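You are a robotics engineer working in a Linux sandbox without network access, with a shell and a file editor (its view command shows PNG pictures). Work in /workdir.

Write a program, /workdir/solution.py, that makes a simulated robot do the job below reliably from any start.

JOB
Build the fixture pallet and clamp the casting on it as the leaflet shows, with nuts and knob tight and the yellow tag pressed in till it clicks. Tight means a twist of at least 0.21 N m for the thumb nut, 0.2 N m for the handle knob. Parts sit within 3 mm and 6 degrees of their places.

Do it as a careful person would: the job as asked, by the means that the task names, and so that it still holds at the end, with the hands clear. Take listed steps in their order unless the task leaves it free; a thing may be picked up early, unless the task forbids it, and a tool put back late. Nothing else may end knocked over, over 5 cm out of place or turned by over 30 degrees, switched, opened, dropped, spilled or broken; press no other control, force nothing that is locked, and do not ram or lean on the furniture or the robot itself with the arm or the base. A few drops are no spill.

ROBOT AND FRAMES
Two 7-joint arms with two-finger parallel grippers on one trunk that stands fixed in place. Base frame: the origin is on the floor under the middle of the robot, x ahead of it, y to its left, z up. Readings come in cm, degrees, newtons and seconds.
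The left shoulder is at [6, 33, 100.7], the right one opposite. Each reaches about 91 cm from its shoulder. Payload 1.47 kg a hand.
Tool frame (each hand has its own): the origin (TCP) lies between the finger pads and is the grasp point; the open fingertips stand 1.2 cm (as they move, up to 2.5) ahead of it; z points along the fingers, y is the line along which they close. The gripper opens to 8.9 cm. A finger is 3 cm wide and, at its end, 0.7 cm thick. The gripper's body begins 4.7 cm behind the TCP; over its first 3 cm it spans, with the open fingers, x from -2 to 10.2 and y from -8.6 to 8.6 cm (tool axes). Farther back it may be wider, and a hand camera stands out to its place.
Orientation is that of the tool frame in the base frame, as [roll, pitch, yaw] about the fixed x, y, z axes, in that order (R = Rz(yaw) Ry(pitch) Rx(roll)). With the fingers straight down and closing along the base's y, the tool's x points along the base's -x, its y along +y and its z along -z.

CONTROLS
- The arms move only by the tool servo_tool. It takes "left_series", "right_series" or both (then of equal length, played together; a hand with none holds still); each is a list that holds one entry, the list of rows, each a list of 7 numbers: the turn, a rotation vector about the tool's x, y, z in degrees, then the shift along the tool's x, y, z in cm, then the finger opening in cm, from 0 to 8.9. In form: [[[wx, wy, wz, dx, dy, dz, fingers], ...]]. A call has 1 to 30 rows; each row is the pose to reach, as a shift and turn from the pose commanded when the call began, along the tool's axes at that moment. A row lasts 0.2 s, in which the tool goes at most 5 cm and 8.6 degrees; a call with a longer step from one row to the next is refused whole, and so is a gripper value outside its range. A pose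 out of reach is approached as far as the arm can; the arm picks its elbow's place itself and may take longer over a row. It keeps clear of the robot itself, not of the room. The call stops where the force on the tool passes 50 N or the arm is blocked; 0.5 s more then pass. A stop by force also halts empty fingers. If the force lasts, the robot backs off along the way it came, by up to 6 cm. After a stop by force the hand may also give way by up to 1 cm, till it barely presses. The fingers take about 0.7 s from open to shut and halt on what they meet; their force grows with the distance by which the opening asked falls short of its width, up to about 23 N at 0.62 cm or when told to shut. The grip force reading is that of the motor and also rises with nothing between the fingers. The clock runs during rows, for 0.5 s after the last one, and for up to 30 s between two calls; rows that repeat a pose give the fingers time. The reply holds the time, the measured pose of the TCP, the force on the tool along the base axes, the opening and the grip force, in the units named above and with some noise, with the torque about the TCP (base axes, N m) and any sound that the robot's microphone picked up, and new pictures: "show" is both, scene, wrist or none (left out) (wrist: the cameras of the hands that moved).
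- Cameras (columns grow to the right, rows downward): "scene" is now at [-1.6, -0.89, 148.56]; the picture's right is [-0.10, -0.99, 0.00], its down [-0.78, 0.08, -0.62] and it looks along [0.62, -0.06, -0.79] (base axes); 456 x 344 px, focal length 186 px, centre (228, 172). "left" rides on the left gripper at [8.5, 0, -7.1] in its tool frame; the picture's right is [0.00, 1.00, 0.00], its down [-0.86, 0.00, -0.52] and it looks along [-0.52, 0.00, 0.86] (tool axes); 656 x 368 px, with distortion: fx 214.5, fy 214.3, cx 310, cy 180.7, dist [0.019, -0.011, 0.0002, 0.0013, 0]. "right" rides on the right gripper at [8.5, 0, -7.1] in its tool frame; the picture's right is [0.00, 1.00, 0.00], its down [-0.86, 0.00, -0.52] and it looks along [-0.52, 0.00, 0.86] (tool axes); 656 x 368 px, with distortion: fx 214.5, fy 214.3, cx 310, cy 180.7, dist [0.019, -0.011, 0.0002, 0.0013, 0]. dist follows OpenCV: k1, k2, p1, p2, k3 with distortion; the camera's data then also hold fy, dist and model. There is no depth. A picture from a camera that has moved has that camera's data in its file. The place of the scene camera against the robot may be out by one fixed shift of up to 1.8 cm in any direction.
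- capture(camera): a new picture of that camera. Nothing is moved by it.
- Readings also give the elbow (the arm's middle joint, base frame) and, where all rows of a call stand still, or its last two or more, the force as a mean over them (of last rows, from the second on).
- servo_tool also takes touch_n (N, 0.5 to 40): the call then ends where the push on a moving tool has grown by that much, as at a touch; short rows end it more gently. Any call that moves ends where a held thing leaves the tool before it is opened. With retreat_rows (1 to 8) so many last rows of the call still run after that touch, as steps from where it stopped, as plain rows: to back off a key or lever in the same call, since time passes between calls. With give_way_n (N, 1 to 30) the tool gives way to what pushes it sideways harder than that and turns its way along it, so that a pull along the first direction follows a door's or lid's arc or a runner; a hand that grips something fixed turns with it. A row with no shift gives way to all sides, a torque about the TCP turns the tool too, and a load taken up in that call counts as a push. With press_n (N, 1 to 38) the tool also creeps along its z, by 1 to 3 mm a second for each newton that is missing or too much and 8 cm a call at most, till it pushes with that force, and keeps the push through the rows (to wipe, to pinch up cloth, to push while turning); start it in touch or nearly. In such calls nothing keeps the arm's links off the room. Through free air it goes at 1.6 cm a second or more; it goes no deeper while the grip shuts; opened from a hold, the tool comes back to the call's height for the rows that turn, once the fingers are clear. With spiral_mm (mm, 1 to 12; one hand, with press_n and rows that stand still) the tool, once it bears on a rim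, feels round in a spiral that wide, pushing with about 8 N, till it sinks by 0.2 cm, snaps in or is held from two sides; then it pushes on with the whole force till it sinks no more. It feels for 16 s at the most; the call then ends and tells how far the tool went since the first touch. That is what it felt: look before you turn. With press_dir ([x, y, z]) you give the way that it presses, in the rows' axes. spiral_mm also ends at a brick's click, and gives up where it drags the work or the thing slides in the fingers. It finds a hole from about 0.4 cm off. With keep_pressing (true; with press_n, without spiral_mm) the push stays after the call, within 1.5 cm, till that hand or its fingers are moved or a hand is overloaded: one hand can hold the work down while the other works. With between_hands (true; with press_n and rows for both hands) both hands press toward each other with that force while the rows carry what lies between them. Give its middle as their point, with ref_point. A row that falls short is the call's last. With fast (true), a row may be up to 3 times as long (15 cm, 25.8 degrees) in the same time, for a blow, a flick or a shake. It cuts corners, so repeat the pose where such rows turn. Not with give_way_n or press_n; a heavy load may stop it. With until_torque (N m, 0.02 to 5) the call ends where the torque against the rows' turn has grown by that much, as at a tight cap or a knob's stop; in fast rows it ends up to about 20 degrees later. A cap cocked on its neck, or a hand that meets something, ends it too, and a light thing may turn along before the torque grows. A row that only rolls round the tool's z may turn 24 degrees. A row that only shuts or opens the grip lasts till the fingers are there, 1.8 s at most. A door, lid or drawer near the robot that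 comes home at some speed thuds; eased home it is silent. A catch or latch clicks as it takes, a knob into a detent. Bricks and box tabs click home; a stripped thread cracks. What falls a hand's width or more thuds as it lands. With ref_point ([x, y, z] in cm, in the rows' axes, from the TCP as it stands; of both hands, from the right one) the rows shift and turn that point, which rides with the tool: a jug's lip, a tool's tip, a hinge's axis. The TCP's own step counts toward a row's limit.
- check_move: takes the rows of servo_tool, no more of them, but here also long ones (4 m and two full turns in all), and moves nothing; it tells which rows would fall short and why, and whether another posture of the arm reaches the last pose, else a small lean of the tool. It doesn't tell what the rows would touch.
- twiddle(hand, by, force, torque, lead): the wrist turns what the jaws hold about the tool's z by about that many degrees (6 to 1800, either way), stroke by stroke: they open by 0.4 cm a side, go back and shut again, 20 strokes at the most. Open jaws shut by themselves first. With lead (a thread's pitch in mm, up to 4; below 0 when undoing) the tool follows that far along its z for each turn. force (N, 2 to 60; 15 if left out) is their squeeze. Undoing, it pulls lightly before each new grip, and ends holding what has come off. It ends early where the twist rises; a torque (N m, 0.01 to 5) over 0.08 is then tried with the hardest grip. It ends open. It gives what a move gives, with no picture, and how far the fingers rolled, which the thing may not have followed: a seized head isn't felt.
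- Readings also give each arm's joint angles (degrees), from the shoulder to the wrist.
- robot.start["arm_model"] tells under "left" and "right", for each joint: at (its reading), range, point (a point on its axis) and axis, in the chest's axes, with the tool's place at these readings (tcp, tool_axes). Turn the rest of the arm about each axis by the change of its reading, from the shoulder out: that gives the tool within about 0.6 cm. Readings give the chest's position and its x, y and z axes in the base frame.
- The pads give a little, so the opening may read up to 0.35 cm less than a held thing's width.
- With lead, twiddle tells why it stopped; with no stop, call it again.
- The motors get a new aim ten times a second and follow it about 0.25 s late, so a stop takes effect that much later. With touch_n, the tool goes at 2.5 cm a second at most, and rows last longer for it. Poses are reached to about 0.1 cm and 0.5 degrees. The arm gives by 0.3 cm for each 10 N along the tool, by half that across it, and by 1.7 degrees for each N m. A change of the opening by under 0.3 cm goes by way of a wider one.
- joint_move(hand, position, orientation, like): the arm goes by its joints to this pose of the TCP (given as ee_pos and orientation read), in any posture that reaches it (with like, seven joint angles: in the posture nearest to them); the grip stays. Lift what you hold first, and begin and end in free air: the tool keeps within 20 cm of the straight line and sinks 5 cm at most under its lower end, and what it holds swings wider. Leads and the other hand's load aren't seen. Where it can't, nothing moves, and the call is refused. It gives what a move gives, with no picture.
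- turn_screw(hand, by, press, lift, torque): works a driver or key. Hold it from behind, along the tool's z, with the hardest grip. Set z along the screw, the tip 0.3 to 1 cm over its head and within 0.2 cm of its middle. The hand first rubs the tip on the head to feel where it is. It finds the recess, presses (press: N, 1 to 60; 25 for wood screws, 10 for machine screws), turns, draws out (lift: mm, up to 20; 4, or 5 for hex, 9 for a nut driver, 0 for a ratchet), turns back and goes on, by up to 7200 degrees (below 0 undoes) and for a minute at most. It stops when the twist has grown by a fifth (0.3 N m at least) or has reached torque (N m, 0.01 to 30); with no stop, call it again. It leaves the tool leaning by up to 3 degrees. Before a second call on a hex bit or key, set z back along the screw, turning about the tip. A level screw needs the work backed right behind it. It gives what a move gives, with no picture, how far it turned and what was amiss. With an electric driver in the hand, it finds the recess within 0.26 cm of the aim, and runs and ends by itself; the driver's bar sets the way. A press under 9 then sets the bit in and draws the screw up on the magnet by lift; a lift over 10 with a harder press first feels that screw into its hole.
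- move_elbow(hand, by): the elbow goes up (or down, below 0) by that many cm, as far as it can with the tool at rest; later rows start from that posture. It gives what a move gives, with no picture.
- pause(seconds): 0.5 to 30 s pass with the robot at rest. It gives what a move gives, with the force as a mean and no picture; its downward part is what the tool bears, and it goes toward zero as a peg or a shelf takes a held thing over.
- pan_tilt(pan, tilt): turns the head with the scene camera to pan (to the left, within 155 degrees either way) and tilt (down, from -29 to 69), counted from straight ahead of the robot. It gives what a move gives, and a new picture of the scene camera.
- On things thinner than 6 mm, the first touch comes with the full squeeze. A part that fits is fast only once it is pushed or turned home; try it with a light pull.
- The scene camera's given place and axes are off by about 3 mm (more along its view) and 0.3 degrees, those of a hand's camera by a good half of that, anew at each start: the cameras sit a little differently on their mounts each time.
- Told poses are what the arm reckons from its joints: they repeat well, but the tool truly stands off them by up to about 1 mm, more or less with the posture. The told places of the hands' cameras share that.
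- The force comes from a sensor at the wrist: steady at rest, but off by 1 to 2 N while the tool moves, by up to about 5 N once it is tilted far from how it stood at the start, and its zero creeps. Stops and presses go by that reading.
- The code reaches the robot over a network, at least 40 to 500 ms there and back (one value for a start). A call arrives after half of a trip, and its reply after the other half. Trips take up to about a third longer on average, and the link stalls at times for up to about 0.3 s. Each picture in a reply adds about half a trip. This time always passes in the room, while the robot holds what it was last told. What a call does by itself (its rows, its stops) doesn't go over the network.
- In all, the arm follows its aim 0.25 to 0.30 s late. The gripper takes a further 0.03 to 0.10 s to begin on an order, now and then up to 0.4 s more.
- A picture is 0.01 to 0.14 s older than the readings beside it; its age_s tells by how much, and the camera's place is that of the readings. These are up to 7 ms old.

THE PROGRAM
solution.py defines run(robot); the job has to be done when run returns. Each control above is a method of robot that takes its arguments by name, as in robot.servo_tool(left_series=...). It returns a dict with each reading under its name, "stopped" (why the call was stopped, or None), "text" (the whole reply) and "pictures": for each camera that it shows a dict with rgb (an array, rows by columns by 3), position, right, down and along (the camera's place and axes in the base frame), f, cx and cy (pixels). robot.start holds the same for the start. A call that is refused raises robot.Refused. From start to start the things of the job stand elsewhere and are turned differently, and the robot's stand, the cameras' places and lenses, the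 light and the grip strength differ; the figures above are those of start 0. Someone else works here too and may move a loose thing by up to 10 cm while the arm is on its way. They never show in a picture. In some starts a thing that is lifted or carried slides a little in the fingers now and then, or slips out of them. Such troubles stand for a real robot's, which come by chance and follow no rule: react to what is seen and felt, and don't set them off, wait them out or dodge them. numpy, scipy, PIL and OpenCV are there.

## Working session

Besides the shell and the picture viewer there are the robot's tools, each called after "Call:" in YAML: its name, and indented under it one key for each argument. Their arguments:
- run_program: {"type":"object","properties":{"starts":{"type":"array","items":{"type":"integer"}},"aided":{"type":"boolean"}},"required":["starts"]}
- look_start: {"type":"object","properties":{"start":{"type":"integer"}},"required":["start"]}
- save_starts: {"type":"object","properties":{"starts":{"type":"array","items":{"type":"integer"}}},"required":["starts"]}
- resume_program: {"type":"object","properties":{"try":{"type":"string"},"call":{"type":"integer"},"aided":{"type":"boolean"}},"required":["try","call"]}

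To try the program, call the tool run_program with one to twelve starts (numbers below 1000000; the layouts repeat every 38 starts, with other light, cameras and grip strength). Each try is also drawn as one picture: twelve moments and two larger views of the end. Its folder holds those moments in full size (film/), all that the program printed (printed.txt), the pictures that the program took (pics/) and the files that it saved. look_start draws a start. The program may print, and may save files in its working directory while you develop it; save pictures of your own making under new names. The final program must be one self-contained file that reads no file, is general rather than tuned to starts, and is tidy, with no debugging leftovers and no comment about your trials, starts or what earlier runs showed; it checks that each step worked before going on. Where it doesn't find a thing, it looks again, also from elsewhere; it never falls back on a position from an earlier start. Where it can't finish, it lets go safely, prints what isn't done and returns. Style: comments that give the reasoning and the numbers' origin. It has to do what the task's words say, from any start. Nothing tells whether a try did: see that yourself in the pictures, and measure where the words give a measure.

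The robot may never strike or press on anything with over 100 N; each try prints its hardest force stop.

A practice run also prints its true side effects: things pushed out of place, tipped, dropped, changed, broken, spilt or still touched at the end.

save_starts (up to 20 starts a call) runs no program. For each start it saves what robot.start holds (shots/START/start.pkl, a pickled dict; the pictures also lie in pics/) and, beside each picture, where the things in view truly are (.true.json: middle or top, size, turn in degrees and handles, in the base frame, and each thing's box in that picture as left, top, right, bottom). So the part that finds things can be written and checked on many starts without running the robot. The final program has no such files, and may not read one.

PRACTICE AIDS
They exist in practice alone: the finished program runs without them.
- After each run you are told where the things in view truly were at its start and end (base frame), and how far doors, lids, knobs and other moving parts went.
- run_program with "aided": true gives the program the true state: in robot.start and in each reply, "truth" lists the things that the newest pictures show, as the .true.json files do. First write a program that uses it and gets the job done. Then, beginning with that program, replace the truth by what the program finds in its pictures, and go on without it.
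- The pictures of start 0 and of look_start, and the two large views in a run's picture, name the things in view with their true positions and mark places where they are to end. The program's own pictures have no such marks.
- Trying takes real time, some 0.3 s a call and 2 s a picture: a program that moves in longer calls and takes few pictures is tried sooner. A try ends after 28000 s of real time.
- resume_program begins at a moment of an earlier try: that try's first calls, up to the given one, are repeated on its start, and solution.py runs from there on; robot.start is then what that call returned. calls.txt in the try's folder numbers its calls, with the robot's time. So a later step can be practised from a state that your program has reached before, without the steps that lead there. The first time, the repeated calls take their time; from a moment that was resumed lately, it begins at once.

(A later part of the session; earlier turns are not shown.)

```bash
cd /workdir; cat src/6_arm.py src/7_plan.py
```

```text
# ---------------------------------------------------------------- the arms

SHOULDERS = {'left': np.array([6, 33, 100.7]), 'right': np.array([6, -33, 100.7])}
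DOWN = np.diag([-1., 1., -1.])      # the tool pointing straight down
OPEN = 8.9
LAST_RESORT = 20    # the cost of a pose with the arm or the wrist almost straight, against about 1 for an awkward one
# Parked further in, the upper arm would have to pass through the vertical, where the shoulder joints wind up.
PARKED = {'left': pose((52, 62, 105), turn(Z * 180) @ DOWN), 'right': pose((52, -62, 105), turn(Z * 180) @ DOWN)}
RELAXED = [-32, 15, 0, 95, 0, 80, -32]      # about the joints there


class Mishap(Exception):
    """Something went wrong that looking again and another try may mend."""


def posture(side, T):
    """For tool poses, with the elbow up: the wrist's distance from the shoulder, its bend and its roll.

    The lengths are those of robot.start['arm_model']: upper arm 35.1, forearm 29.8 (cranked by 12.7 degrees),
    and the tool 24.7 ahead of the wrist and 7.6 beside it.
    """
    z = T[..., :3, 2]
    flange = T[..., :3, 3] - 24.7 * z - SHOULDERS[side]
    beside = unit((flange + 20 * z) * (1, 1, 0))
    for _ in range(6):
        wrist = flange - 7.6 * beside
        distance = np.linalg.norm(wrist, axis=-1, keepdims=True)
        corner = np.arccos(np.clip((35.1 ** 2 + distance ** 2 - 29.8 ** 2) / (2 * 35.1 * distance), -1, 1))
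        slope = np.arcsin(wrist[..., 2:] / distance) - corner - np.radians(12.7)
        forearm = unit(wrist * (1, 1, 0)) * np.cos(slope) + Z * np.sin(slope)
        beside = unit(forearm - np.sum(forearm * z, -1, keepdims=True) * z)
    # Where the wrist would have to bend backwards, the arm keeps it about straight and swings its elbow.
    forwards = unit(flange - np.sum(flange * z, -1, keepdims=True) * z)
    bent = np.sum(beside * forwards, -1) > 0
    beside = np.where(bent[..., None], beside, forwards)
    return (np.linalg.norm(flange - 7.6 * beside, axis=-1), angle(forearm, z) * bent,
            bearing(np.einsum('...i,...ij->...j', beside, T[..., :3, :3])))


def strain(side, T):
    """0 for easy tool poses, rising towards the stretched arm, the straight wrist and the roll's stops; inf beyond."""
    distance, bend, roll = posture(side, T)
    behind = T[..., 0, 3] - 24.7 * T[..., 0, 2]      # how far the wrist stays from the trunk
    possible = (distance < 64) & (distance > 17) & (bend < 150) & (abs(roll) < 166) & (behind > 20)
    cost = 1.5 * ramp(distance, 58, 63) ** 2 + ramp(-bend, -38, -18) ** 2 + 0.5 * ramp(abs(roll), 130, 166) ** 2 \
        + ramp(-distance, -24, -17) + ramp(-behind, -26, -20) + LAST_RESORT * ((distance > 63) | (bend < 18))
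    return np.where(possible, cost, np.inf)


def reaching(side, place, lean, roll):
    """Tool axes that lean outwards from the shoulder; at a roll of 0 the camera is on the far side."""
    outwards = bearing(place - SHOULDERS[side])
    return turn(Z * outwards) @ turn(np.multiply.outer(lean, -Y)) @ turn(np.multiply.outer(np.add(roll, 180), Z)) @ DOWN


def raised(T, by):
    return pose(T[..., :3, 3] + np.multiply.outer(by, Z), T[..., :3, :3])


def difference(a, b):
    """The distance and the angle between poses."""
    cosine = (np.sum(a[..., :3, :3] * b[..., :3, :3], (-1, -2)) - 1) / 2
    return np.linalg.norm(a[..., :3, 3] - b[..., :3, 3], axis=-1), np.degrees(np.arccos(np.clip(cosine, -1, 1)))


def paced(waypoints, step=4.5, swing=8.0, ease=True):
    """One pose a row along the waypoints, at most step and swing apart; with ease it starts and ends slowly."""
    waypoints = np.array(waypoints)
    distance, turned = difference(waypoints[:-1], waypoints[1:])
    times = np.r_[0, np.cumsum(np.maximum(distance / step, turned / swing) + 1e-6)]
    shares = np.ones(int(np.ceil(times[-1] + (1.2 if ease and times[-1] > 0.4 else 0))))
    shares[[0, -1]] = 0.4 if ease else 1
    when = np.minimum(np.cumsum(shares) / shares.sum() * times[-1], times[-1])
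    places = np.transpose([np.interp(when, times, waypoints[:, i, 3]) for i in range(3)])
    return pose(places, Slerp(times, Rotation.from_matrix(waypoints[:, :3, :3]))(when).as_matrix())


def follow(paths, **options):
    """Moves arms together, each along its poses, in as few calls as the limits on rows allow."""
    length = max(map(len, paths.values()))
    paths = {arm: np.concatenate([path, path[[-1] * (length - len(path))]]) for arm, path in paths.items()}
    show, done = options.pop('show', 'none'), 0
    while done < length:
        rows = {arm: arm.rows(path[done:done + 30]) for arm, path in paths.items()}
        # Towards half a turn, rotation vectors run faster than the tool turns.
        steps = np.max([np.linalg.norm(np.diff(r[:, :3], axis=0), axis=1) for r in rows.values()], 0)
        count = 1 + np.argmax(np.r_[steps, 9] > 8.5)
        reply = next(iter(paths)).robot.servo_tool(
            **{arm.side + '_series': [r[:count].tolist()] for arm, r in rows.items()},
            show=show if done + count == length else 'none', **options)
        short = 'out of reach' in reply['text']
        for arm, path in paths.items():
            arm.read(reply)
            if not (reply['stopped'] or short):
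                arm.aim = path[done + count - 1]
            elif 'touch_n' in options or 'until_torque' in options:     # the aim stays on the way, as far as the tool got
                way = paced([arm.aim, *path[done:done + count]], 0.02, 0.3, False)
                arm.aim = way[np.dot((1, 0.03), difference(way, arm.at)).argmin()]
            else:
                arm.aim = arm.at
        if reply['stopped'] or short:
            break
        done += count
    return reply


class Arm:
    """at is the tool's measured pose and aim the pose last asked for; they differ where the tool bears on something."""

    def __init__(self, robot, side, sounds):
        self.robot, self.side, self.sounds = robot, side, sounds
        self.mount, self.error = np.eye(4), np.zeros(3)     # from the calibration
        self.opening = OPEN
        self.held = self.hold = self.width = None           # the thing in the hand, its pose in the tool frame, the gap
        self.read(robot.start)
        self.aim = self.at

    def read(self, reply):
        place, orientation, self.force, self.torque, self.gap, self.joints = (
            np.array(reply[f'{self.side}_{name}'], float)
            for name in ('ee_pos', 'orientation', 'force', 'torque', 'finger_gap', 'joint angles'))
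        self.at = pose(place - self.error, Rotation.from_euler('xyz', orientation, degrees=True).as_matrix())
        self.roll = self.joints[6] if self.side == 'left' else -self.joints[6]
        self.reply = reply
        self.sounds += re.findall('snap|pop', ' '.join(re.findall('^heard.*', reply['text'], re.MULTILINE)))

    def rows(self, poses):
        local = inverse(self.aim) @ poses
        return np.c_[turn_of(local[:, :3, :3]), local[:, :3, 3], np.full(len(poses), self.opening)]

    def view(self):
        """The picture of the last reply, or a new one."""
        pictures = self.reply.get('pictures') or {}
        picture = pictures.get(self.side) or self.robot.capture(camera=self.side)['pictures'][self.side]
        view = View(picture, self.mount, float(self.gap))
        view.told[:3, 3] -= self.error
        return view

    def way_to(self, goal):
        """Poses about 2 cm apart from here to goal, turning the way round that the wrist's stops allow."""
        ends = np.array([self.at, goal])
        leans = align(-Z, ends[:, :3, 2])
        yaws = bearing((turn(-leans) @ ends[:, :3, :3] @ DOWN)[:, :, 0])
        swept = np.diff(bearing(ends[:, :3, 3] - SHOULDERS[self.side]))[0] + posture(self.side, goal)[2] - self.roll
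        yaws[1] = yaws[0] + swept + wrap(yaws[1] - yaws[0] - swept)
        t = np.linspace(0, 1, 2 + int(max(difference(*ends)[0] / 2, abs(yaws[1] - yaws[0]) / 6, difference(*ends)[1] / 4)))
        mix = np.c_[1 - t, t]
        return pose(mix @ ends[:, :3, 3], turn(mix @ leans) @ turn(np.outer(mix @ yaws, Z)) @ DOWN)

    def line(self, goal, step=3.0, swing=8.0, **options):
        """Straight to goal, starting from the pose last asked for. Tells whether it was stopped."""
        return bool(follow({self: paced([self.aim, goal], step, swing, 'touch_n' not in options)}, **options)['stopped'])

    def settle(self, goal):
        """In free air: brings the measured pose to goal. The servo scatters by 0.06 cm, so finer tries gain nothing."""
        for within in (0.05, 0.14, 0.2):
            distance, turned = difference(self.at, goal)
            self.aim = self.at
            if distance < within and turned < 7 * within:
                return
            if self.line(goal, 1.5, 4.0):
                raise Mishap(f'the {self.side} hand met something')
        if difference(self.at, goal)[0] > 0.25:
            raise Mishap(f'the {self.side} arm does not get there')

    def grip(self, opening, **options):
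        self.opening = opening
        follow({self: np.array([self.aim])}, **options)

    def lower(self, height, force=5, rim=-np.inf):
        """Lowers the tool to that height or till it bears on something; returns how far above the height it stays.

        A stop comes 0.25 s late, so it goes slowly at the end and about the height of a rim that it may meet.
        The moving sensor gives false touches, and a chamfer first feels like a stop. So it goes on, from where it
        was pushed aside to, for as long as it gains depth.
        """
        for tries in range(8):
            before, heights = self.at[2, 3], [self.aim[2, 3]]
            while len(heights) < 2 or heights[-1] > height:
                step = min(0.5, max(0.25, heights[-1] - height - 0.4), max(0.12, abs(heights[-1] - rim) - 0.35))
                heights.append(max(heights[-1] - step, height - 0.08))
            place = (self.at if tries else self.aim)[:2, 3]
            stopped = follow({self: pose([(*place, z) for z in heights[1:]], self.aim[:3, :3])}, touch_n=force)['stopped']
            if not stopped or self.at[2, 3] < height + 0.1 or before - self.at[2, 3] < 0.06:
                break
        return self.at[2, 3] - height

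    def feel_round(self):
        """Presses down in a spiral. Tells whether the held part found its hole or stud, or was already held by it."""
        reply = follow({self: np.array([self.aim] * 2)}, press_n=6, spiral_mm=3, press_dir=(-self.aim[2, :3]).tolist())
        self.aim = self.at
        return 'it sank and bears again' in reply['text']

    def twist(self, middle):
        """The torque on the tool about the vertical through middle, in N m."""
        return self.torque[2] + np.cross((self.at[:3, 3] - middle) / 100, self.force)[2]

    def relax(self):
        """From the parked pose, back to the relaxed posture; it stays as it is if the way there is barred."""
        with contextlib.suppress(self.robot.Refused):
            self.read(self.robot.joint_move(hand=self.side, position=PARKED[self.side][:3, 3].tolist(),
                                            orientation=[180, 0, 0], like=RELAXED))
            self.aim = self.at

    def swivel(self, middle, degrees, sink=0.0, pace=24.0, **options):
        """Turns the tool clockwise about the vertical through middle. Returns how far it got, and whether it was stopped."""
        start = self.aim
        if angle(start[:3, 2], -Z) < 0.7 and np.linalg.norm((start[:3, 3] - middle)[:2]) < 0.02 and not sink:
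            # Rows that only roll may be three times as long as others.
            angles, roll = np.linspace(0, degrees, 1 + int(np.ceil(abs(degrees) / pace)))[1:], self.roll
            rows = [[0, 0, float(a), 0, 0, 0, self.opening] for a in angles]
            self.read(self.robot.servo_tool(**{self.side + '_series': [rows]}, **options))
            turned = roll - self.roll if self.reply['stopped'] else degrees
            self.aim = start @ spin(Z, turned)
        else:
            shares = np.linspace(0, 1, 1 + int(np.ceil(abs(degrees) / min(pace, 8))))[1:]
            path = pose(middle - np.outer(shares, sink * Z)) @ spin(Z, -degrees * shares) @ pose(-middle) @ start
            follow({self: path}, **options)
            turned = degrees * shares[difference(path, self.aim)[1].argmin()]
        return turned, bool(self.reply['stopped'])


# ---------------------------------------------------------------- ways to hold and move a part

RIM = spin(Z, 18) @ pose((9.55, 0, 0)) @ spin(Z, -90)      # the casting's wall midway between two lugs, y pointing out
# Where the pads may press: a frame whose y is the closing line, the width there, the stretch along its z, and
# what a hold off the middle costs.
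HANDLES = {
    POST: [(pose(), 2.1, -1.7, 3.3)],
    TAG: [(pose(), 2.4, -0.25, 0.85)],
    DATUM: [(pose(), 1.8, -1.6, -0.1)],
    PILLAR: [(pose(), 3.55, -2.3, 2.3)],
    SPIGOT: [(pose(), 3.4, 0.25, 1.45), (pose(), 7.9, -1.45, -0.3)],
    NUT: [(pose(), 2.75, -0.2, 0.8)],
    BLOCK: [(pose(), 4.8, -1.1, 1.1)],
    KNOB: [(pose(), 2.7, -0.2, 1.15)],
    SLEEVE: [(pose(), 1.8, -4.45, 4.45)],
    CASTING: [(RIM, 1.6, -0.6, 1.7), (RIM @ spin(Z, 180), 1.6, -0.6, 1.7)],
    FINGER: [(spin(Z, a), 1.8, -0.5, 0.5) for a in (0, 180)]
    + [(spin(Z, a) @ pose((x, 0, 0)), 4.8, -0.5, 0.5, 2 * abs(x)) for a in (90, 270) for x in (-0.6, 0, 0.6)],
    WASHER: [(pose(), 2.3, -0.25, 0.25)],
}
REVERSIBLE = (PILLAR, SLEEVE, WASHER, FINGER, BLOCK)       # the same either way up
SAGGING = RIM @ spin(X, -17) @ inverse(RIM)     # the casting hangs down by about 17 degrees from a grip on its rim
CLEARANCE = 0.35    # between each open pad and the part, at the least; twice that where there is room
SLIDE = 3.5         # how far a part may slide down between the pads and still be held
HOP = 2.5           # what it costs to put a part down and grip it anew, against a cost of about 1 for an awkward pose
SIDES = list(SHOULDERS)


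@functools.cache
def hand_points(width, opening, step=2.6):
    """Points on the hand as it closes from opening to width: on the pads' edges, and step apart on the rest."""
    boxes = np.array([gripper_boxes(opening), gripper_boxes(width)])
    boxes = np.stack([boxes[:, :, 0].min(0), boxes[:, :, 1].max(0)], 1)
    pads = [p[(np.isclose(p, low) | np.isclose(p, high)).sum(1) > 1]
            for low, high in boxes[[0, 1, 2, 5, 6, 7]] for p in [box_points(low, high, 0.8)]]
    rest = [box_points(low, high, step * (1.3 if high[2] < -14 else 1)) for low, high in boxes[[3, 4, *range(8, len(boxes))]]]
    return [np.vstack(points).astype(np.float32) for points in (pads, rest)]


@functools.cache
def grips(shape):
    """All useful tool poses in the part's frame, with the width gripped and a cost that falls as the hold gets firmer.

    The tool may be pitched about the closing line, and the pads may sit off the middle to get by a neighbour.
    """
    poses, widths, costs = [], [], []
    for frame, width, low, high, *extra in HANDLES[shape]:
< truncated lines 272-278 >
...0.7 * (1.2 + tip - z - abs(x))])
        touching, safely = ((inward > margin).mean(1) * 2 * half for margin in (0.05, 0.4))
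        T = frame @ T
        free = ~shape.holds(apply(T, np.vstack(hand_points(width + 0.5, width + 0.5))), 0.1).any(1)
        good = (touching >= min(1.3 * half, 1.6)) & (free | (shape is CASTING))
        poses += list(T[good])
        widths += [width] * good.sum()
        firmness = np.minimum((touching + safely) / 2 / min(2 * half, 3.4), 1)
        costs += list((2.4 * (1 - firmness) ** 1.5 + 0.35 * abs(aside) + sum(extra))[good])
    return np.array(poses), np.array(widths), np.array(costs)


def variants(shape, T):
    """The poses in which the part looks the same as at T. For a tilted round part one of them has its y level."""
    if shape.round:
        level = np.cross(Z, T[:3, 2]) if abs(T[2, 2]) < 0.9999 else np.cross(T[:3, 2], X)
        T = pose(T[:3, 3], np.transpose([np.cross(unit(level), T[:3, 2]), unit(level), T[:3, 2]]))
    poses = T @ spin(Z, np.arange(0, 360, 15 if shape.round else RESTS[shape][0][1]))
    return np.concatenate([poses, poses @ spin(X, 180)]) if shape in REVERSIBLE else poses


class Obstacles:
    """A height map. What clears it at a pose also clears it all the way straight up."""

    def __init__(self, heights):
        self.heights, self.widened = heights, {}

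    def top(self, points, width):
        """The highest thing within width of each point."""
        if width not in self.widened:
            disc = cv2.getStructuringElement(cv2.MORPH_ELLIPSE, (2 * round(width / CELL) + 1,) * 2)
            self.widened[width] = cv2.dilate(self.heights, disc).ravel()
        i, j = (points[..., 0] / CELL + 0.5).astype(np.int32), (points[..., 1] / CELL + 100 / CELL + 0.5).astype(np.int32)
        return self.widened[width].take(i * self.heights.shape[1] + j, mode='clip')

    def room(self, tools, points, width):
        points = apply(tools.astype(np.float32), points)
        return (points[..., 2] - self.top(points, width)).min(-1)

    def cost(self, tools, width):
        """0 where the hand has room to spare, more where it is tight, inf where it would touch."""
        cost = np.zeros(len(tools))
        pads, coarse = hand_points(width, width + 2 * CLEARANCE)
        fine = hand_points(width, width + 2 * CLEARANCE, 1.3)[1]
        # The room asked for sideways also bridges the gaps between the points.
        for few, spare, many, beside, below in ((pads, 0.8, pads, 0.2, 0.12), (coarse, 2.0, fine, 0.6, 0.4)):
            for chunk in np.array_split(np.flatnonzero(np.isfinite(cost)), len(cost) // 1000 + 1):
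                tight = chunk[self.room(tools[chunk], few, spare) < below + 0.08]
                cost[tight] += np.where(self.room(tools[tight], few, beside) < below, np.inf, 0.4)
                tight = tight[np.isfinite(cost[tight])] if many is not few else tight[:0]
                cost[tight[self.room(tools[tight], many, beside) < below]] = np.inf
        return cost

    def admit(self, tool, width, opening):
        pads, rest = hand_points(width, opening, 1.3)
        return self.room(tool[None], pads, 0.2)[0] > 0.12 and self.room(tool[None], rest, 0.6)[0] > 0.4

    def lifts(self, tools, opening, load=None):
        """By how much each pose has to rise for the hand and its load to travel freely.

        That is 2 cm clear all round, and always over a standing sleeve, in case something was moved unseen.
        """
        points = apply(tools, np.vstack(hand_points(opening, opening)))
        if load is not None:
            points = np.concatenate([points, apply(tools, load) - (SLIDE - 2) * Z], 1)
        return np.maximum(np.maximum(self.top(points, 2.4), TABLE + 9) + 2 - points[..., 2], 0).max(-1)


def handling(shape, poses, obstacles, lift, usable=True):
    """What it costs [arm, pose, grip] to have the hand on a part at each of the poses, and lift higher up."""
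    holds, widths, _ = grips(shape)
    upright, askew = -poses[:, 2, :3] @ holds[:, :3, 2].T, abs(poses[:, 2, :3] @ holds[:, :3, 1].T)
    # The hand comes straight down with a finger on either side, so the closing line has to be about level.
    p, g = np.nonzero((upright > np.cos(np.radians(62))) & (askew < 0.36) & usable)
    tools = poses[p] @ holds[g]
    cost = np.array([np.maximum(strain(side, tools), strain(side, raised(tools, lift))) for side in SIDES])
    cost += 0.7 * (angle(tools[:, :3, 2], -Z) / 45) ** 1.5 + 3 * askew[p, g]
    for width in set(widths):
        some = np.flatnonzero(np.isfinite(cost).any(0) & (widths[g] == width))
        cost[:, some] += obstacles.cost(tools[some], width)
    table = np.full((2, len(poses), len(holds)), np.inf, np.float32)
    table[:, p, g] = cost
    return table


def room_to_turn(table):
    """For a table over a round part's variants: through how many of them each hold can go on clockwise."""
    free = table < LAST_RESORT
    return np.cumprod([np.roll(free, k, 1) for k in range(table.shape[1])], 0).sum(0) - 1


def touching(points, obstacles, arms):
    """The best way to have the shut fingertips on the points, one after another: its cost, the arm and the first pose."""
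    leans = np.vstack([np.zeros(3)] + [circle(lean, 0, 8) for lean in (15, 30, 45)])
    axes = (turn(leans)[:, None] @ turn(np.outer(np.arange(0, 360, 30), Z)) @ DOWN).reshape(-1, 3, 3)
    corners = apply(pose(axes=axes), grid((-1.2, 1.2), (-0.7, 0.7), [fingertip(0)]))
    lowest = corners[..., 2:] < corners[..., 2:].min(1, keepdims=True) + 0.1
    tools = pose(points[:, None] - (corners * lowest).sum(1) / lowest.sum(1), axes)
    cost = np.mean([obstacles.cost(T, 0) + np.array([strain(side, T) for side in SIDES]) for T in tools], 0) \
        + angle(axes[:, :, 2], -Z) / 30 + [np.dot((1 / 100, 1 / 300), difference(tools[0], arms[side].at)) for side in SIDES]
    k, i = np.unravel_index(cost.argmin(), cost.shape)
    return cost.min(), arms[SIDES[k]], tools[0, i]


class Plan:
    """One pick and place: which hand takes which thing how, and where it puts it."""

    def __init__(self, cost, thing, side, start, grip, goal, final):
        holds, widths, _ = grips(thing.shape)
        self.cost, self.thing, self.side, self.goal, self.final = cost, thing, side, goal, final
        self.grasp, self.hold, self.width = start @ holds[grip], inverse(holds[grip]), widths[grip]


class Planner:
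    """Finds the cheapest way to bring a part to its step's seat, if need be by way of free spots where it is gripped anew.

    Without a step, the part only has to get out of the way.
    """

    def __init__(self, world, arms, shape, step=None):
        self.world, self.arms, self.shape, self.step = world, arms, shape, step
        self.holds, _, self.grip_costs = grips(shape)

    def at_start(self, thing, without=(), also=()):
        starts = variants(self.shape, thing.pose)
        table = handling(self.shape, starts, Obstacles(self.world.heights([thing, *without], also)), 12)
        for k, side in enumerate(SIDES):    # other things being equal, the hand stays as it is
            p, g = np.nonzero(np.isfinite(table[k]))
            distance, turned = difference(starts[p] @ self.holds[g], self.arms[side].at)
            table[k, p, g] += 0.3 * ramp(turned, 0, 60) + turned / 900 + distance / 300
        return starts, table + self.grip_costs

    def at_goal(self, without):
        step = self.step
        goals = variants(self.shape, raised(self.world.pallet @ step.seat, step.drop))
        # The casting is level only if the hand leans by as much as it sags.
        sag = SAGGING if self.shape is CASTING else np.eye(4)
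        table = handling(self.shape, goals @ sag, Obstacles(self.world.heights(without)), step.lift)
        if step.screwed:     # the thread has to catch before the fingers can let go
            room = room_to_turn(table)
            table += np.where(room < 4, np.inf, 1.5 * np.maximum(1 - room / 16, 0))
        return goals, table

    def direct(self, thing, starts, table, goals, at_goal):
        # A part that was found leaning may sit askew in the fingers, so it had better be laid down once.
        total = table + at_goal.min(1, keepdims=True) + 2 * HOP * (thing.leaning and not thing.moved)
        k, p, g = np.unravel_index(total.argmin(), total.shape)
        return Plan(total.min(), thing, SIDES[k], starts[p], g, goals[at_goal[k, :, g].argmin()], True)

    def spots(self, thing, count=7):
        """Free level places for the part, spread out, that are easy for both arms."""
        world, obstacles = self.world, Obstacles(self.world.heights([thing]))
        places = apply(world.pallet, grid(span(-22, 15, 1.5), span(-50, 50, 1.5), [0]))
        places[:, 2] = world.floor(places)
        size = round(self.shape.radius + 0.8, 1)
        rims = places[:, None] + circle(size, 0, 8)
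        good = world.on_table(places, size + 2) & (places[:, 2] < PLATE - 1) & (np.ptp(world.floor(rims), axis=1) < 0.1)
        good &= obstacles.top(places, size) < places[:, 2] + 0.1
        if world.rack is not None:
            good &= np.linalg.norm(places[:, None, :2] - world.on_rack(RACK_HOLES)[:, :2], axis=2).min(1) > size + 0.5
        if self.step is None:       # it will stay for a while, so not where the hands have work
            for busy, radius in [(world.on_pallet((-4, 0, 0)), 22)] + ([] if thing.pose is None else [(thing.place, 10)]):
                good &= np.linalg.norm((places - busy)[:, :2], axis=1) > radius
        places = places[good]
        away = np.array([np.linalg.norm((places - shoulder)[:, :2], axis=1) for shoulder in SHOULDERS.values()])
        cost = ramp(away.max(0), 60, 90) * 3 + ramp(-away.min(0), -36, -24)
        cost += sum(0.4 * (obstacles.top(places, width) > places[:, 2] + rise) for width, rise in ((4, 0.5), (4, 2), (6, 2)))
        chosen = []
        while len(chosen) < count and np.isfinite(cost).any():
            chosen.append(places[cost.argmin()])
            cost[np.linalg.norm(places - chosen[-1], axis=1) < 7] = np.inf
        return chosen, obstacles

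    def roundabout(self, thing, starts, table, to_go):
        """The first move of the best way with up to two stops. to_go is the cost [arm, grip] at the seat."""
        shape, grip_costs = self.shape, self.grip_costs
        spots, obstacles = self.spots(thing)
        tilted = (abs(thing.pose[2, 2]) if shape in REVERSIBLE else thing.pose[2, 2]) < 0.8
        rests = [turn(Z * yaw) @ axes for axes, period in RESTS[shape] for yaw in range(0, period or 1, 45)
                 if axes is UPRIGHT or axes is not PROPPED and (tilted or shape in (POST, DATUM, SLEEVE))]
        # When an upturned nut or tag is laid on its side, a corner of the pads gets to the table a little before it.
        early = {NUT: 0.55, TAG: 0.75}.get(shape, 0) * (thing.pose[2, 2] < -0.8)
        stops = [variants(shape, raised(pose(spot, axes), early * (abs(axes[2, 2]) < 0.1) - (shape.surface @ axes.T)[:, 2].min()))
                 for spot in spots for axes in rests]
        if not stops or not np.isfinite(table).any():
            return Plan(np.inf, thing, SIDES[0], starts[0], 0, None, False)
        # To save time, only the firmer ones of the grips are tried: of those at the start, at the seat and in between.
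        usable = grip_costs <= np.median(grip_costs) + 0.3
        for costs in table.min((0, 1)), to_go.min(0) + grip_costs:
            good = np.flatnonzero(costs < costs.min() + 5)
            usable[good[np.argsort(grip_costs[good])[:150]]] = True
        at_stops = handling(shape, np.concatenate(stops), obstacles, 12, usable).reshape(2, len(stops), len(starts), -1)
        best = at_stops.min(2)
        # Standing on a thin stem is shaky.
        extra = HOP + np.array([1.5 * (shape in (POST, DATUM) and stop[0, 2, 2] > 0.9) for stop in stops])
        values = extra + (best + (to_go + grip_costs)[:, None]).min((0, 2)) if self.step else extra
        onward = (best + values[:, None]).min(1)
        values = np.minimum(values, extra + (best + (onward + grip_costs)[:, None]).min((0, 2)))
        onward = best + values[:, None]
        total = table + onward.min(1, keepdims=True)
        k, p, g = np.unravel_index(total.argmin(), total.shape)
        stop = onward[k, :, g].argmin()
        return Plan(total.min(), thing, SIDES[k], starts[p], g, stops[stop][at_stops[k, stop, :, g].argmin()], False)

    def best(self, things):
        starts = [(thing, *self.at_start(thing)) for thing in things]
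        plans, to_go = [], np.zeros((2, len(self.holds)))
        if self.step:
            goals, at_goal = self.at_goal(things if len(things) == 1 else ())
            plans, to_go = [self.direct(*start, goals, at_goal) for start in starts], at_goal.min(1)
        if min([plan.cost for plan in plans] + [np.inf]) > HOP + 2:
            plans += [self.roundabout(*start, to_go) for start in starts]
        return min(plans, key=lambda plan: plan.cost)

    def in_the_way(self, things):
        """The loose neighbours that make the things hard to grip, the worst first."""
        blame = []
        for thing in things:
            near = [other for other in self.world.others(thing) if not other.placed and other.shape is not CASTING
                    and np.linalg.norm(other.place - thing.place) < 25]

            def cost(without):
                return min(self.at_start(thing, without)[1].min(), 2 * LAST_RESORT)

            now, freed = cost([]), cost(near)
            if freed < now - HOP:
                # What is gained if it goes, and what is lost if it is the only one that stays.
                blame += [(now - cost([other]) + cost(set(near) - {other}) - freed, other) for other in near]
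        return [other for gain, other in sorted(blame, key=lambda pair: -pair[0]) if gain > HOP]

    def drags(self, thing):
        """Ways to slide a low thing to where it can be gripped, by the shut fingertips on its top.

        Each is a cost, the thing, the arm, the tool's pose on the thing, and the shift.
        """
        world, obstacles = self.world, Obstacles(self.world.heights([thing]))
        inside, floor = apply(thing.pose, self.shape.inside), world.floor(thing.place)
        top = apply(thing.pose, self.shape.surface)[:, 2].max()
        for shift in np.vstack([circle(length, 0, 16) for length in (3, 6, 9)]) if top < floor + 3.7 else []:
            way, there = inside + np.linspace(0, shift, 12)[:, None], Thing(self.shape, pose(shift) @ thing.pose)
            if (obstacles.top(way, 0) < way[..., 2]).all() and world.on_table(there.place, 3) and world.floor(there.place) == floor:
                point = np.r_[thing.place[:2], min(top, 2 * thing.place[2] - floor)] + 0.4 * unit(shift)
                cost, arm, tool = touching(np.linspace(point, point + shift, 3), obstacles, self.arms)
                if cost < LAST_RESORT:
                    yield cost + self.at_start(there, [thing])[1].min() + np.linalg.norm(shift) / 10, thing, arm, tool, shift
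```

```bash
cd /workdir; sed -n 1,340p src/8_job.py
```

```text
# ---------------------------------------------------------------- the leaflet's steps

class Step:
    """One part to fit: its seat in the pallet's frame, and how far above the seat it first meets its bush or stud."""

    def __init__(self, shape, guide, bottom, yaw=0.0, hole=0.0):
        self.shape, self.entry = shape, guide[2] - bottom
        self.seat = pose((guide[0], guide[1], bottom - shape.low)) @ spin(Z, yaw) @ pose((-hole, 0, 0))
        self.screwed = shape in (NUT, KNOB)
        self.lift = max(self.entry, CLAMP_STUDS[0, 2] - bottom) + SLIDE     # it has to get over the clamp studs
        self.drop = 0.35 if shape is WASHER else 0.0        # the pads reach below a washer


# Each part's bottom is the top of the one under it. The far posts go first, while the near ones are not yet in the way.
STEPS = ([Step(POST, bush, -1.1) for bush in BUSHES[:4]]
         + [Step(TAG, BUSHES[5], -0.6), Step(DATUM, BUSHES[4], -1.1)]
         + [Step(PILLAR, CENTRE_STUD, 0), Step(SPIGOT, CENTRE_STUD, 4.6), Step(NUT, CENTRE_STUD, 7.5)]
         + [Step(BLOCK, HANDLE_STUD, TONGUE, 90), Step(KNOB, HANDLE_STUD, TONGUE + 2.2)]
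         + [Step(SLEEVE, stud, 0) for stud in CLAMP_STUDS]
         + [Step(CASTING, CENTRE_STUD, 5.5, 90)]
         + [Step(FINGER, stud, 8.9, bearing(-stud), -1.1) for stud in CLAMP_STUDS]
         + [Step(WASHER, stud, 9.9) for stud in CLAMP_STUDS]
         + [Step(NUT, stud, 10.4) for stud in CLAMP_STUDS])

# The survey: each camera's x and y from the pallet's middle, and the tool's lean and roll. The pictures overlap all
# over the table and show the pallet from three sides for the calibration.
SURVEY = {'left': [(-5, 46, 0, 0), (5, 44, 25, 0), (-5, 26, 0, 0), (6, 14, 20, 0), (-4, 2, 0, -80), (-4, 8, 0, 70),
                   (-10, 34, 0, 50), (-14, 42, 0, -20), (5, 34, 25, 0)],
          'right': [(-5, -50, 0, 0), (6, -50, 25, 0), (6, -33, 25, 0), (-5, -32, 0, 0), (-16, -42, 0, -50), (-5, -24, 0, 50),
                    (7, -14, 25, 0), (-6, -6, 0, -70), (-6, 0, 0, 80)]}
SIGHT = np.array([-0.515, 0, 0.857])    # where a hand's camera looks, in the tool frame
PITCH = 0.11                            # of the threads, as the nuts were seen to sink
TWIST = 0.3                             # N m: 0.21 is asked; the rest covers the torque sensor's error


class Job:
    def __init__(self, robot):
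        self.robot, self.world, self.sounds = robot, None, []
        self.arms = {side: Arm(robot, side, self.sounds) for side in SIDES}
        self.at_seat = None     # the part that has been brought to the present step's seat

    # ---------------------------------------------------------------- getting about

    def obstacles(self, *without):
        return Obstacles(self.world.heights(without))

    def above(self, arm, tool):
        """The pose over tool from which the hand, with what it holds, can travel freely."""
        load = apply(arm.hold, arm.held.shape.surface[::3]) if arm.held else None
        return raised(tool, self.obstacles().lifts(tool[None], arm.opening, load)[0])

    def travel(self, arm, goal, **options):
        """Takes a hand up, across and down to goal, once the other hand is out of the way."""
        for other in self.arms.values():
            if other is not arm and difference(other.at, PARKED[other.side])[0] > 3:
                self.fly(other, PARKED[other.side])
        self.fly(arm, goal, **options)
        if difference(arm.at, goal)[0] > 1:     # a joint has got to its end
            self.unwind(arm)
            self.fly(arm, goal, **options)

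    def fly(self, arm, goal, **options):
        way = arm.way_to(goal)
        load = apply(arm.hold, arm.held.shape.surface[::3]) if arm.held else None
        need = way[:, 2, 3] + self.obstacles().lifts(way, arm.opening, load)
        # The way climbs gently and has a single crest, so that cutting its corners costs no clearance.
        along = np.linalg.norm(way[:, :2, 3] - way[0, :2, 3], axis=1)
        need = (need - 0.6 * abs(along[:, None] - along)).max(1)
        way[:, 2, 3] = np.minimum(np.maximum.accumulate(need), np.maximum.accumulate(need[::-1])[::-1])
        pace = 0.55 if arm.held and arm.held.shape is CASTING else 1.0
        legs = [paced(leg, step * pace, 8 * pace) for leg, step in (([arm.at, way[0]], 3), (way, 4.5), ([way[-1], goal], 2.5))]
        arm.aim = arm.at
        # The last pose is held for a row: a picture is older than its readings.
        if follow({arm: np.concatenate(legs + [[goal]])}, **options)['stopped']:
            self.still_held(arm)
            raise Mishap(f'the {arm.side} hand was stopped on its way')

    def withdraw(self, arm):
        """Straight up into free air."""
        arm.line(self.above(arm, arm.aim))

    def unwind(self, arm):
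        """The arms pick their elbows' places themselves, and over many moves the shoulder joints wind up against each other."""
        self.fly(arm, PARKED[arm.side])
        arm.relax()
        note('unwound', arm.side, arm.joints)  # dev

    # ---------------------------------------------------------------- looking

    def sweep(self, pallet):
        """Both cameras' pictures of the whole table, from 29 cm above it."""
        views = {side: [] for side in SIDES}
        for stations in zip(*SURVEY.values()):
            paths = {}
            for (side, arm), (x, y, lean, roll) in zip(self.arms.items(), stations):
                eye = np.r_[pallet[:2, 3] + (x, y), 103]
                axes = reaching(side, eye, lean, roll)
                goals = pose(eye - axes @ CAMERA - np.outer(np.arange(30), unit((eye - SHOULDERS[side]) * (1, 1, 0))), axes)
                goal = goals[np.argmax(posture(side, goals)[0] < 62)]       # drawn in till it is within reach
                arm.aim, paths[arm] = arm.at, np.concatenate([paced(arm.way_to(goal)), [goal]])
            follow(paths, show='wrist')
            for side, arm in self.arms.items():
                views[side].append(arm.view())
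        return views

    def survey(self):
        """Finds the pallet, the cameras' true mounts, the rack, the leaflet and the parts."""
        follow({arm: paced(arm.way_to(PARKED[side])) for side, arm in self.arms.items()})
        for pan in (0, 12, -12):
            scene = View(self.robot.pan_tilt(pan=pan, tilt=48)['pictures']['scene'])
            rough = rough_pallet(scene)
            if rough is not None:
                views = self.sweep(rough)
                pallet, errors, sightings = calibrate(views, rough)
                if sightings >= 6:
                    break
        else:
            raise Mishap('the pallet is not to be seen')
        scene.told[:3, 3] += pallet[:3, 3] - rough[:3, 3]
        for side, arm in self.arms.items():
            arm.mount, arm.error = views[side][0].mount, errors[side]
            arm.read(arm.reply)
            for view in views[side]:
                view.told[:3, 3] -= arm.error
        views = views['left'] + views['right']
        self.world = World(pallet)
        self.world.find_rack(views)
        self.world.find_leaflet(views, scene)
        self.world.identify(self.world.things, views)
        note('survey', pallet[:3, 3], bearing(pallet[:3, 0]), errors, sightings, self.world)  # dev

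    def survey_again(self):
        for arm in self.arms.values():
            self.fly(arm, PARKED[arm.side])
        views = sum(self.sweep(self.world.pallet).values(), [])
        self.world.find_rack(views)
        self.world.identify([thing for thing in self.world.loose() if thing is not self.at_seat and not thing.perched], views)
        note('survey again', self.world)  # dev

    def look_at(self, place, seen=(), distance=17):
        """A picture of a place, from a side that differs from those already seen."""
        choices, obstacles = [], self.obstacles()
        lean, roll = grid((0, 20, 40), np.arange(-150, 151, 30)).T
        for side, arm in self.arms.items():
            axes = reaching(side, place, lean, roll)
            tools = pose(place - axes @ (CAMERA + distance * SIGHT), axes)
            tools = raised(tools, obstacles.lifts(tools, OPEN))
            eyes = apply(tools, [CAMERA])[:, 0]
            far, turned = difference(tools, arm.at)
            cost = strain(side, tools) + far / 25 + turned / 180 + np.linalg.norm(eyes - place, axis=1) / 8 \
                + np.interp(angle(eyes - place, Z), (10, 25, 35, 70), (2, 0, 0, 3))      # slanting views tell most
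            cost += 4 * ramp(-np.min([angle(eyes - place, v.eye - place) for v in seen] + [np.full(len(eyes), 90)], 0), -45, 0)
            sight = place + (eyes - place)[:, None] * np.linspace(0.25, 0.9, 12)[:, None]
            cost += 3 * (sight[..., 2] < obstacles.top(sight, 0.8)).any(1)
            choices.append((cost.min(), side, tools[cost.argmin()]))
        cost, side, tool = min(choices, key=lambda choice: choice[0])
        if not np.isfinite(cost):
            raise Mishap('a place is out of sight')
        self.travel(self.arms[side], tool, show='wrist')
        return self.arms[side].view()

    def seek(self, thing, place, views=()):
        """Looks for a thing that was moved or dropped near place; if it isn't there, all over the table."""
        views = [*views, self.look_at(place, views, 27)]
        self.world.identify([thing], views, place, 16)
        for _ in range(2):      # one picture doesn't tell which way up it lies
            note('seek', thing)  # dev
            seen = thing.merit > 0.7 * SURE[thing.shape]
            views.append(self.look_at(thing.place if seen else place, views, 19 if seen else 27))
            self.world.identify([thing], views, place, 16)
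            note('sought', thing)  # dev
            [snap(f'sought {thing.merit:.2f}', thing.shape, thing.pose, v) for v in views[-2:] if thing.pose is not None]  # dev
            if seen and thing.merit > 0.75 * SURE[thing.shape]:
                return
        if thing.merit < 0.75 * SURE[thing.shape]:
            self.survey_again()

    def confirm(self, thing, view):
        """Corrects a thing's pose from a close picture; one in doubt is also seen from another side."""
        world, shape, place = self.world, thing.shape, thing.place
        world.hide([view], world.others(thing))
        T, score = world.refine(shape, thing.pose, [view], 0.25)
        snap(f'look {score:.2f} was {thing.merit:.2f} {T[:3, 3] - place}', shape, T, view)  # dev
        stayed = np.linalg.norm(T[:3, 3] - place) < 0.7 and score > max(0.5 * thing.merit, 0.2)
        if stayed and (thing.checked or abs(T[2, 2]) > 0.999 and world.sure(Thing(shape, T, score + 0.08))):
            thing.pose, thing.checked = thing.pose if thing.leaning else T, True
        else:
            views = [view, self.look_at(place, [view])]
            world.identify([thing], views, place, 3)
            note('second look', thing)  # dev
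            [snap(f'second {thing.merit:.2f}', shape, thing.pose, v) for v in views if thing.pose is not None]  # dev
            thing.checked = thing.merit > 0.55 * SURE[shape]
            if not thing.checked:
                world.blanks.append((shape, place))
                self.seek(thing, place, views)
        self.notice(view, thing)

    def notice(self, view, known):
        """Follows up other loose things that the picture no longer shows where they were."""
        world = self.world
        for thing in world.others(known):
            if thing.placed or thing.perched or thing.shape is CASTING or np.linalg.norm(view.eye - thing.place) > 28:
                continue
            world.hide([view], world.others(thing))
            if view.sees(apply(thing.pose, thing.shape.surface[::5])).all() and \
                    world.refine(thing.shape, thing.pose, [view], 0.2)[1] < 0.3 * thing.merit:
                found = world.search(thing.shape, [view], world.others(thing), thing.place, 12, count=1)
                note('notice', thing, found[:1])  # dev
                if found and found[0].merit > 0.9 * SURE[thing.shape]:
                    thing.pose, thing.merit, thing.leaning, thing.checked = found[0].pose, found[0].merit, False, False

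    def check_hold(self, arm, view):
        """Notices if the part has slid down or swung between the pads.

        The pose that it was gripped in is known better than one picture can tell, so only a clear change counts.
        """
        shape, start = arm.held.shape, arm.at @ arm.hold
        level = unit(np.cross(arm.at[:3, 1], Z))
        axes = np.transpose([level, arm.at[:3, 1], np.cross(level, arm.at[:3, 1])])
        to_beat = max(fit(shape, start, [view], (0.06, 0.04, 0.08, 0, 1.5, 0), axes, 5, held=True)[1], 0.15) + 0.2
        slide, swing = grid(span(0, min(SLIDE, 2 * shape.radius), 0.25), np.arange(-30, 31, 5)).T
        poses = pose(arm.at[:3, 3]) @ spin(axes[:, 1], swing) @ pose(-arm.at[:3, 3]) @ raised(start, -slide)
        T, score = max((fit(shape, T, [view], (0.1, 0, 0.15, 0, 3, 0), axes, 6, held=True)
                        for T in poses[np.argsort(-merit(shape, poses, [view], 1.5, held=True))[:3]]), key=lambda r: r[1])
        pixels = np.hypot(*np.subtract(view.project(shape.surface, T), view.project(shape.surface, start))[:2]).max()
        snap(f'hold {to_beat - 0.2:.2f} other {score:.2f} {(T - start)[:3, 3] @ axes} {turn_of(T[:3, :3] @ start[:3, :3].T) @ axes[:, 1]:.0f} px {pixels:.0f}', shape, start, view, T)  # dev
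        if score > to_beat and pixels > 3:
            note('slide')  # dev
            arm.hold = inverse(arm.at) @ T

    def bush_offset(self, view, seat):
        """The arm's error at this posture, from how the bushes near the seat appear shifted."""
        shifts, weights = [np.zeros(3)], [0.1]
        for k, u, v in sight_bushes(view, self.world.pallet, 0.4):
            bush, ray = self.world.on_pallet(BUSHES[k]), view.pose[:3, :3] @ inverse(view.K) @ (u, v, 1)
            shifts.append(view.eye + ray * (bush[2] - view.eye[2]) / ray[2] - bush)
            weights.append(1 / (1 + np.linalg.norm((bush - seat[:3, 3])[:2]) / 3))
            note('  bush', k, shifts[-1], weights[-1])  # dev
        return np.average(shifts, 0, weights)

    # ---------------------------------------------------------------- taking and putting

    def fetch(self, planner, things):
        """Picks up the best of the things; returns the plan that it was picked up for."""
        looked = None
        for _ in range(9):
            things = [thing for thing in things if thing.pose is not None]
            if not things:
                raise Mishap(f'no {planner.shape.name} is to be seen')
            plan = planner.best(things)
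            note('plan', plan)  # dev
            if plan.cost > LAST_RESORT and (any(map(self.move_aside, planner.in_the_way(things))) or self.drag(planner, things)):
                continue
            if not np.isfinite(plan.cost):
                raise Mishap(f'there is no way to grip the {planner.shape.name}')
            arm, thing = self.arms[plan.side], plan.thing
            arm.opening = OPEN
            hover = self.above(arm, plan.grasp)
            far, turned = difference(arm.at, hover)
            # A picture from where the hand now is cancels most of the arm's and the camera's errors.
            if looked == (thing, arm) and (thing.checked or thing.perched) and far < 6 and turned < 35:
                self.pick(arm, plan)
                return plan
            self.travel(arm, hover, show='wrist')
            if not thing.perched:
                self.confirm(thing, arm.view())
            looked = thing, arm
            things = [thing] if thing.checked or thing.perched else self.world.loose(thing.shape)
        raise Mishap(f'the {planner.shape.name} does not hold still in the pictures')

    def move_aside(self, thing):
        """Puts a thing on a spot where it is out of the way; tells whether there was a way to."""
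        planner = Planner(self.world, self.arms, thing.shape)
        possible = planner.best([thing]).cost < LAST_RESORT
        note('aside', thing, possible)  # dev
        if possible:
            self.set_down(self.fetch(planner, [thing]))
        return possible

    def press(self, arm, tool, force):
        """Brings the shut fingertips down on something that they meet at the pose tool."""
        arm.opening = 0
        self.travel(arm, raised(tool, 3))
        arm.settle(raised(tool, 3))
        arm.lower(tool[2, 3] - 0.8 - 0.05 * force, force, tool[2, 3])

    def drag(self, planner, things):
        """Slides one of the things into the open; tells whether there was a way to."""
        stuck = [thing for thing in things if planner.at_start(thing)[1].min() > LAST_RESORT]
        cost, thing, arm, tool, shift = min((way for thing in stuck for way in planner.drags(thing)),
                                            key=lambda way: way[0], default=[np.inf] * 5)
        note('drag', cost, thing, shift)  # dev
        if cost > LAST_RESORT:
            return False
        self.press(arm, tool, 4)
        follow({arm: paced([arm.aim, pose(shift) @ arm.aim], 0.5)}, press_n=4, press_dir=(-arm.aim[2, :3]).tolist())
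        arm.aim = arm.at
        self.let_go(arm)
        self.seek(thing, thing.place + shift / 2)
        return True

    def clear_round(self):
        """The sleeves and the casting will stand in the fingers' way, so what lies close by the pallet is moved first."""
        world = self.world
        coming = [Thing(step.shape, world.pallet @ step.seat) for step in STEPS if step.shape in (SLEEVE, CASTING)]
        for thing in world.loose(FINGER) + world.loose(WASHER) + world.loose(NUT):
            if thing.pose is not None and np.linalg.norm(thing.place - world.pallet[:3, 3]) < 22:
                planner, gone = Planner(world, self.arms, thing.shape), world.loose(SLEEVE) + world.loose(CASTING)
                now, later = planner.at_start(thing)[1].min(), planner.at_start(thing, gone, coming)[1].min()
                if later > min(now + 1, 4.5):
                    self.set_down(self.fetch(planner, [thing]))

    def pick(self, arm, plan):
        thing, grasp, width = plan.thing, plan.grasp, plan.width
        # As wide as there is room for: the closing fingers then make up for an error in the part's place.
        others, openings = self.obstacles(thing), np.minimum(width + CLEARANCE * np.array([7, 4, 2]), OPEN)
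        arm.opening = next((opening for opening in openings if others.admit(grasp, width, opening)), openings[-1])
        # Quickly to 1 cm over whatever stands near the fingers, and from there by feel.
        near = raised(grasp, 1 - min(self.obstacles().room(grasp[None], hand_points(width, OPEN)[0], 1.6)[0], -1))
        over = raised(near, max(arm.at[2, 3] - near[2, 3], 0))
        arm.aim, thing.checked, thing.perched = arm.at, False, False
        follow({arm: np.concatenate([paced([arm.at, over]), [over], paced([over, near], 2.5)])})
        arm.settle(near)
        if arm.lower(grasp[2, 3] + 0.08, 7) > 0.3:
            raise Mishap(f'the fingers met something on the way to the {thing.shape.name}')
        arm.grip(0)
        error = inverse(arm.at) @ grasp
        note('gripped', arm.gap, error[:3, 3], turn_of(error[:3, :3]))  # dev
        if not -0.4 < arm.gap - width < 0.3:
            self.world.blanks += [(thing.shape, thing.place)] * int(arm.gap < width - 1)
            arm.grip(min(max(width, arm.gap) + 2 * CLEARANCE, OPEN))
            raise Mishap(f'the fingers did not close well on the {thing.shape.name}')
        # The pads centre the part along the closing line and leave it as it lay in their plane.
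        arm.hold = pose(error[:3, 3] * (1, 0, 1), turn(turn_of(error[:3, :3]) * Y)) @ plan.hold
        if thing.shape is CASTING:
            arm.hold = arm.hold @ inverse(SAGGING)
        arm.held, arm.width, thing.pose = thing, float(arm.gap), None
        # Slowly at first, since it may be on a pin or in a hole.
```

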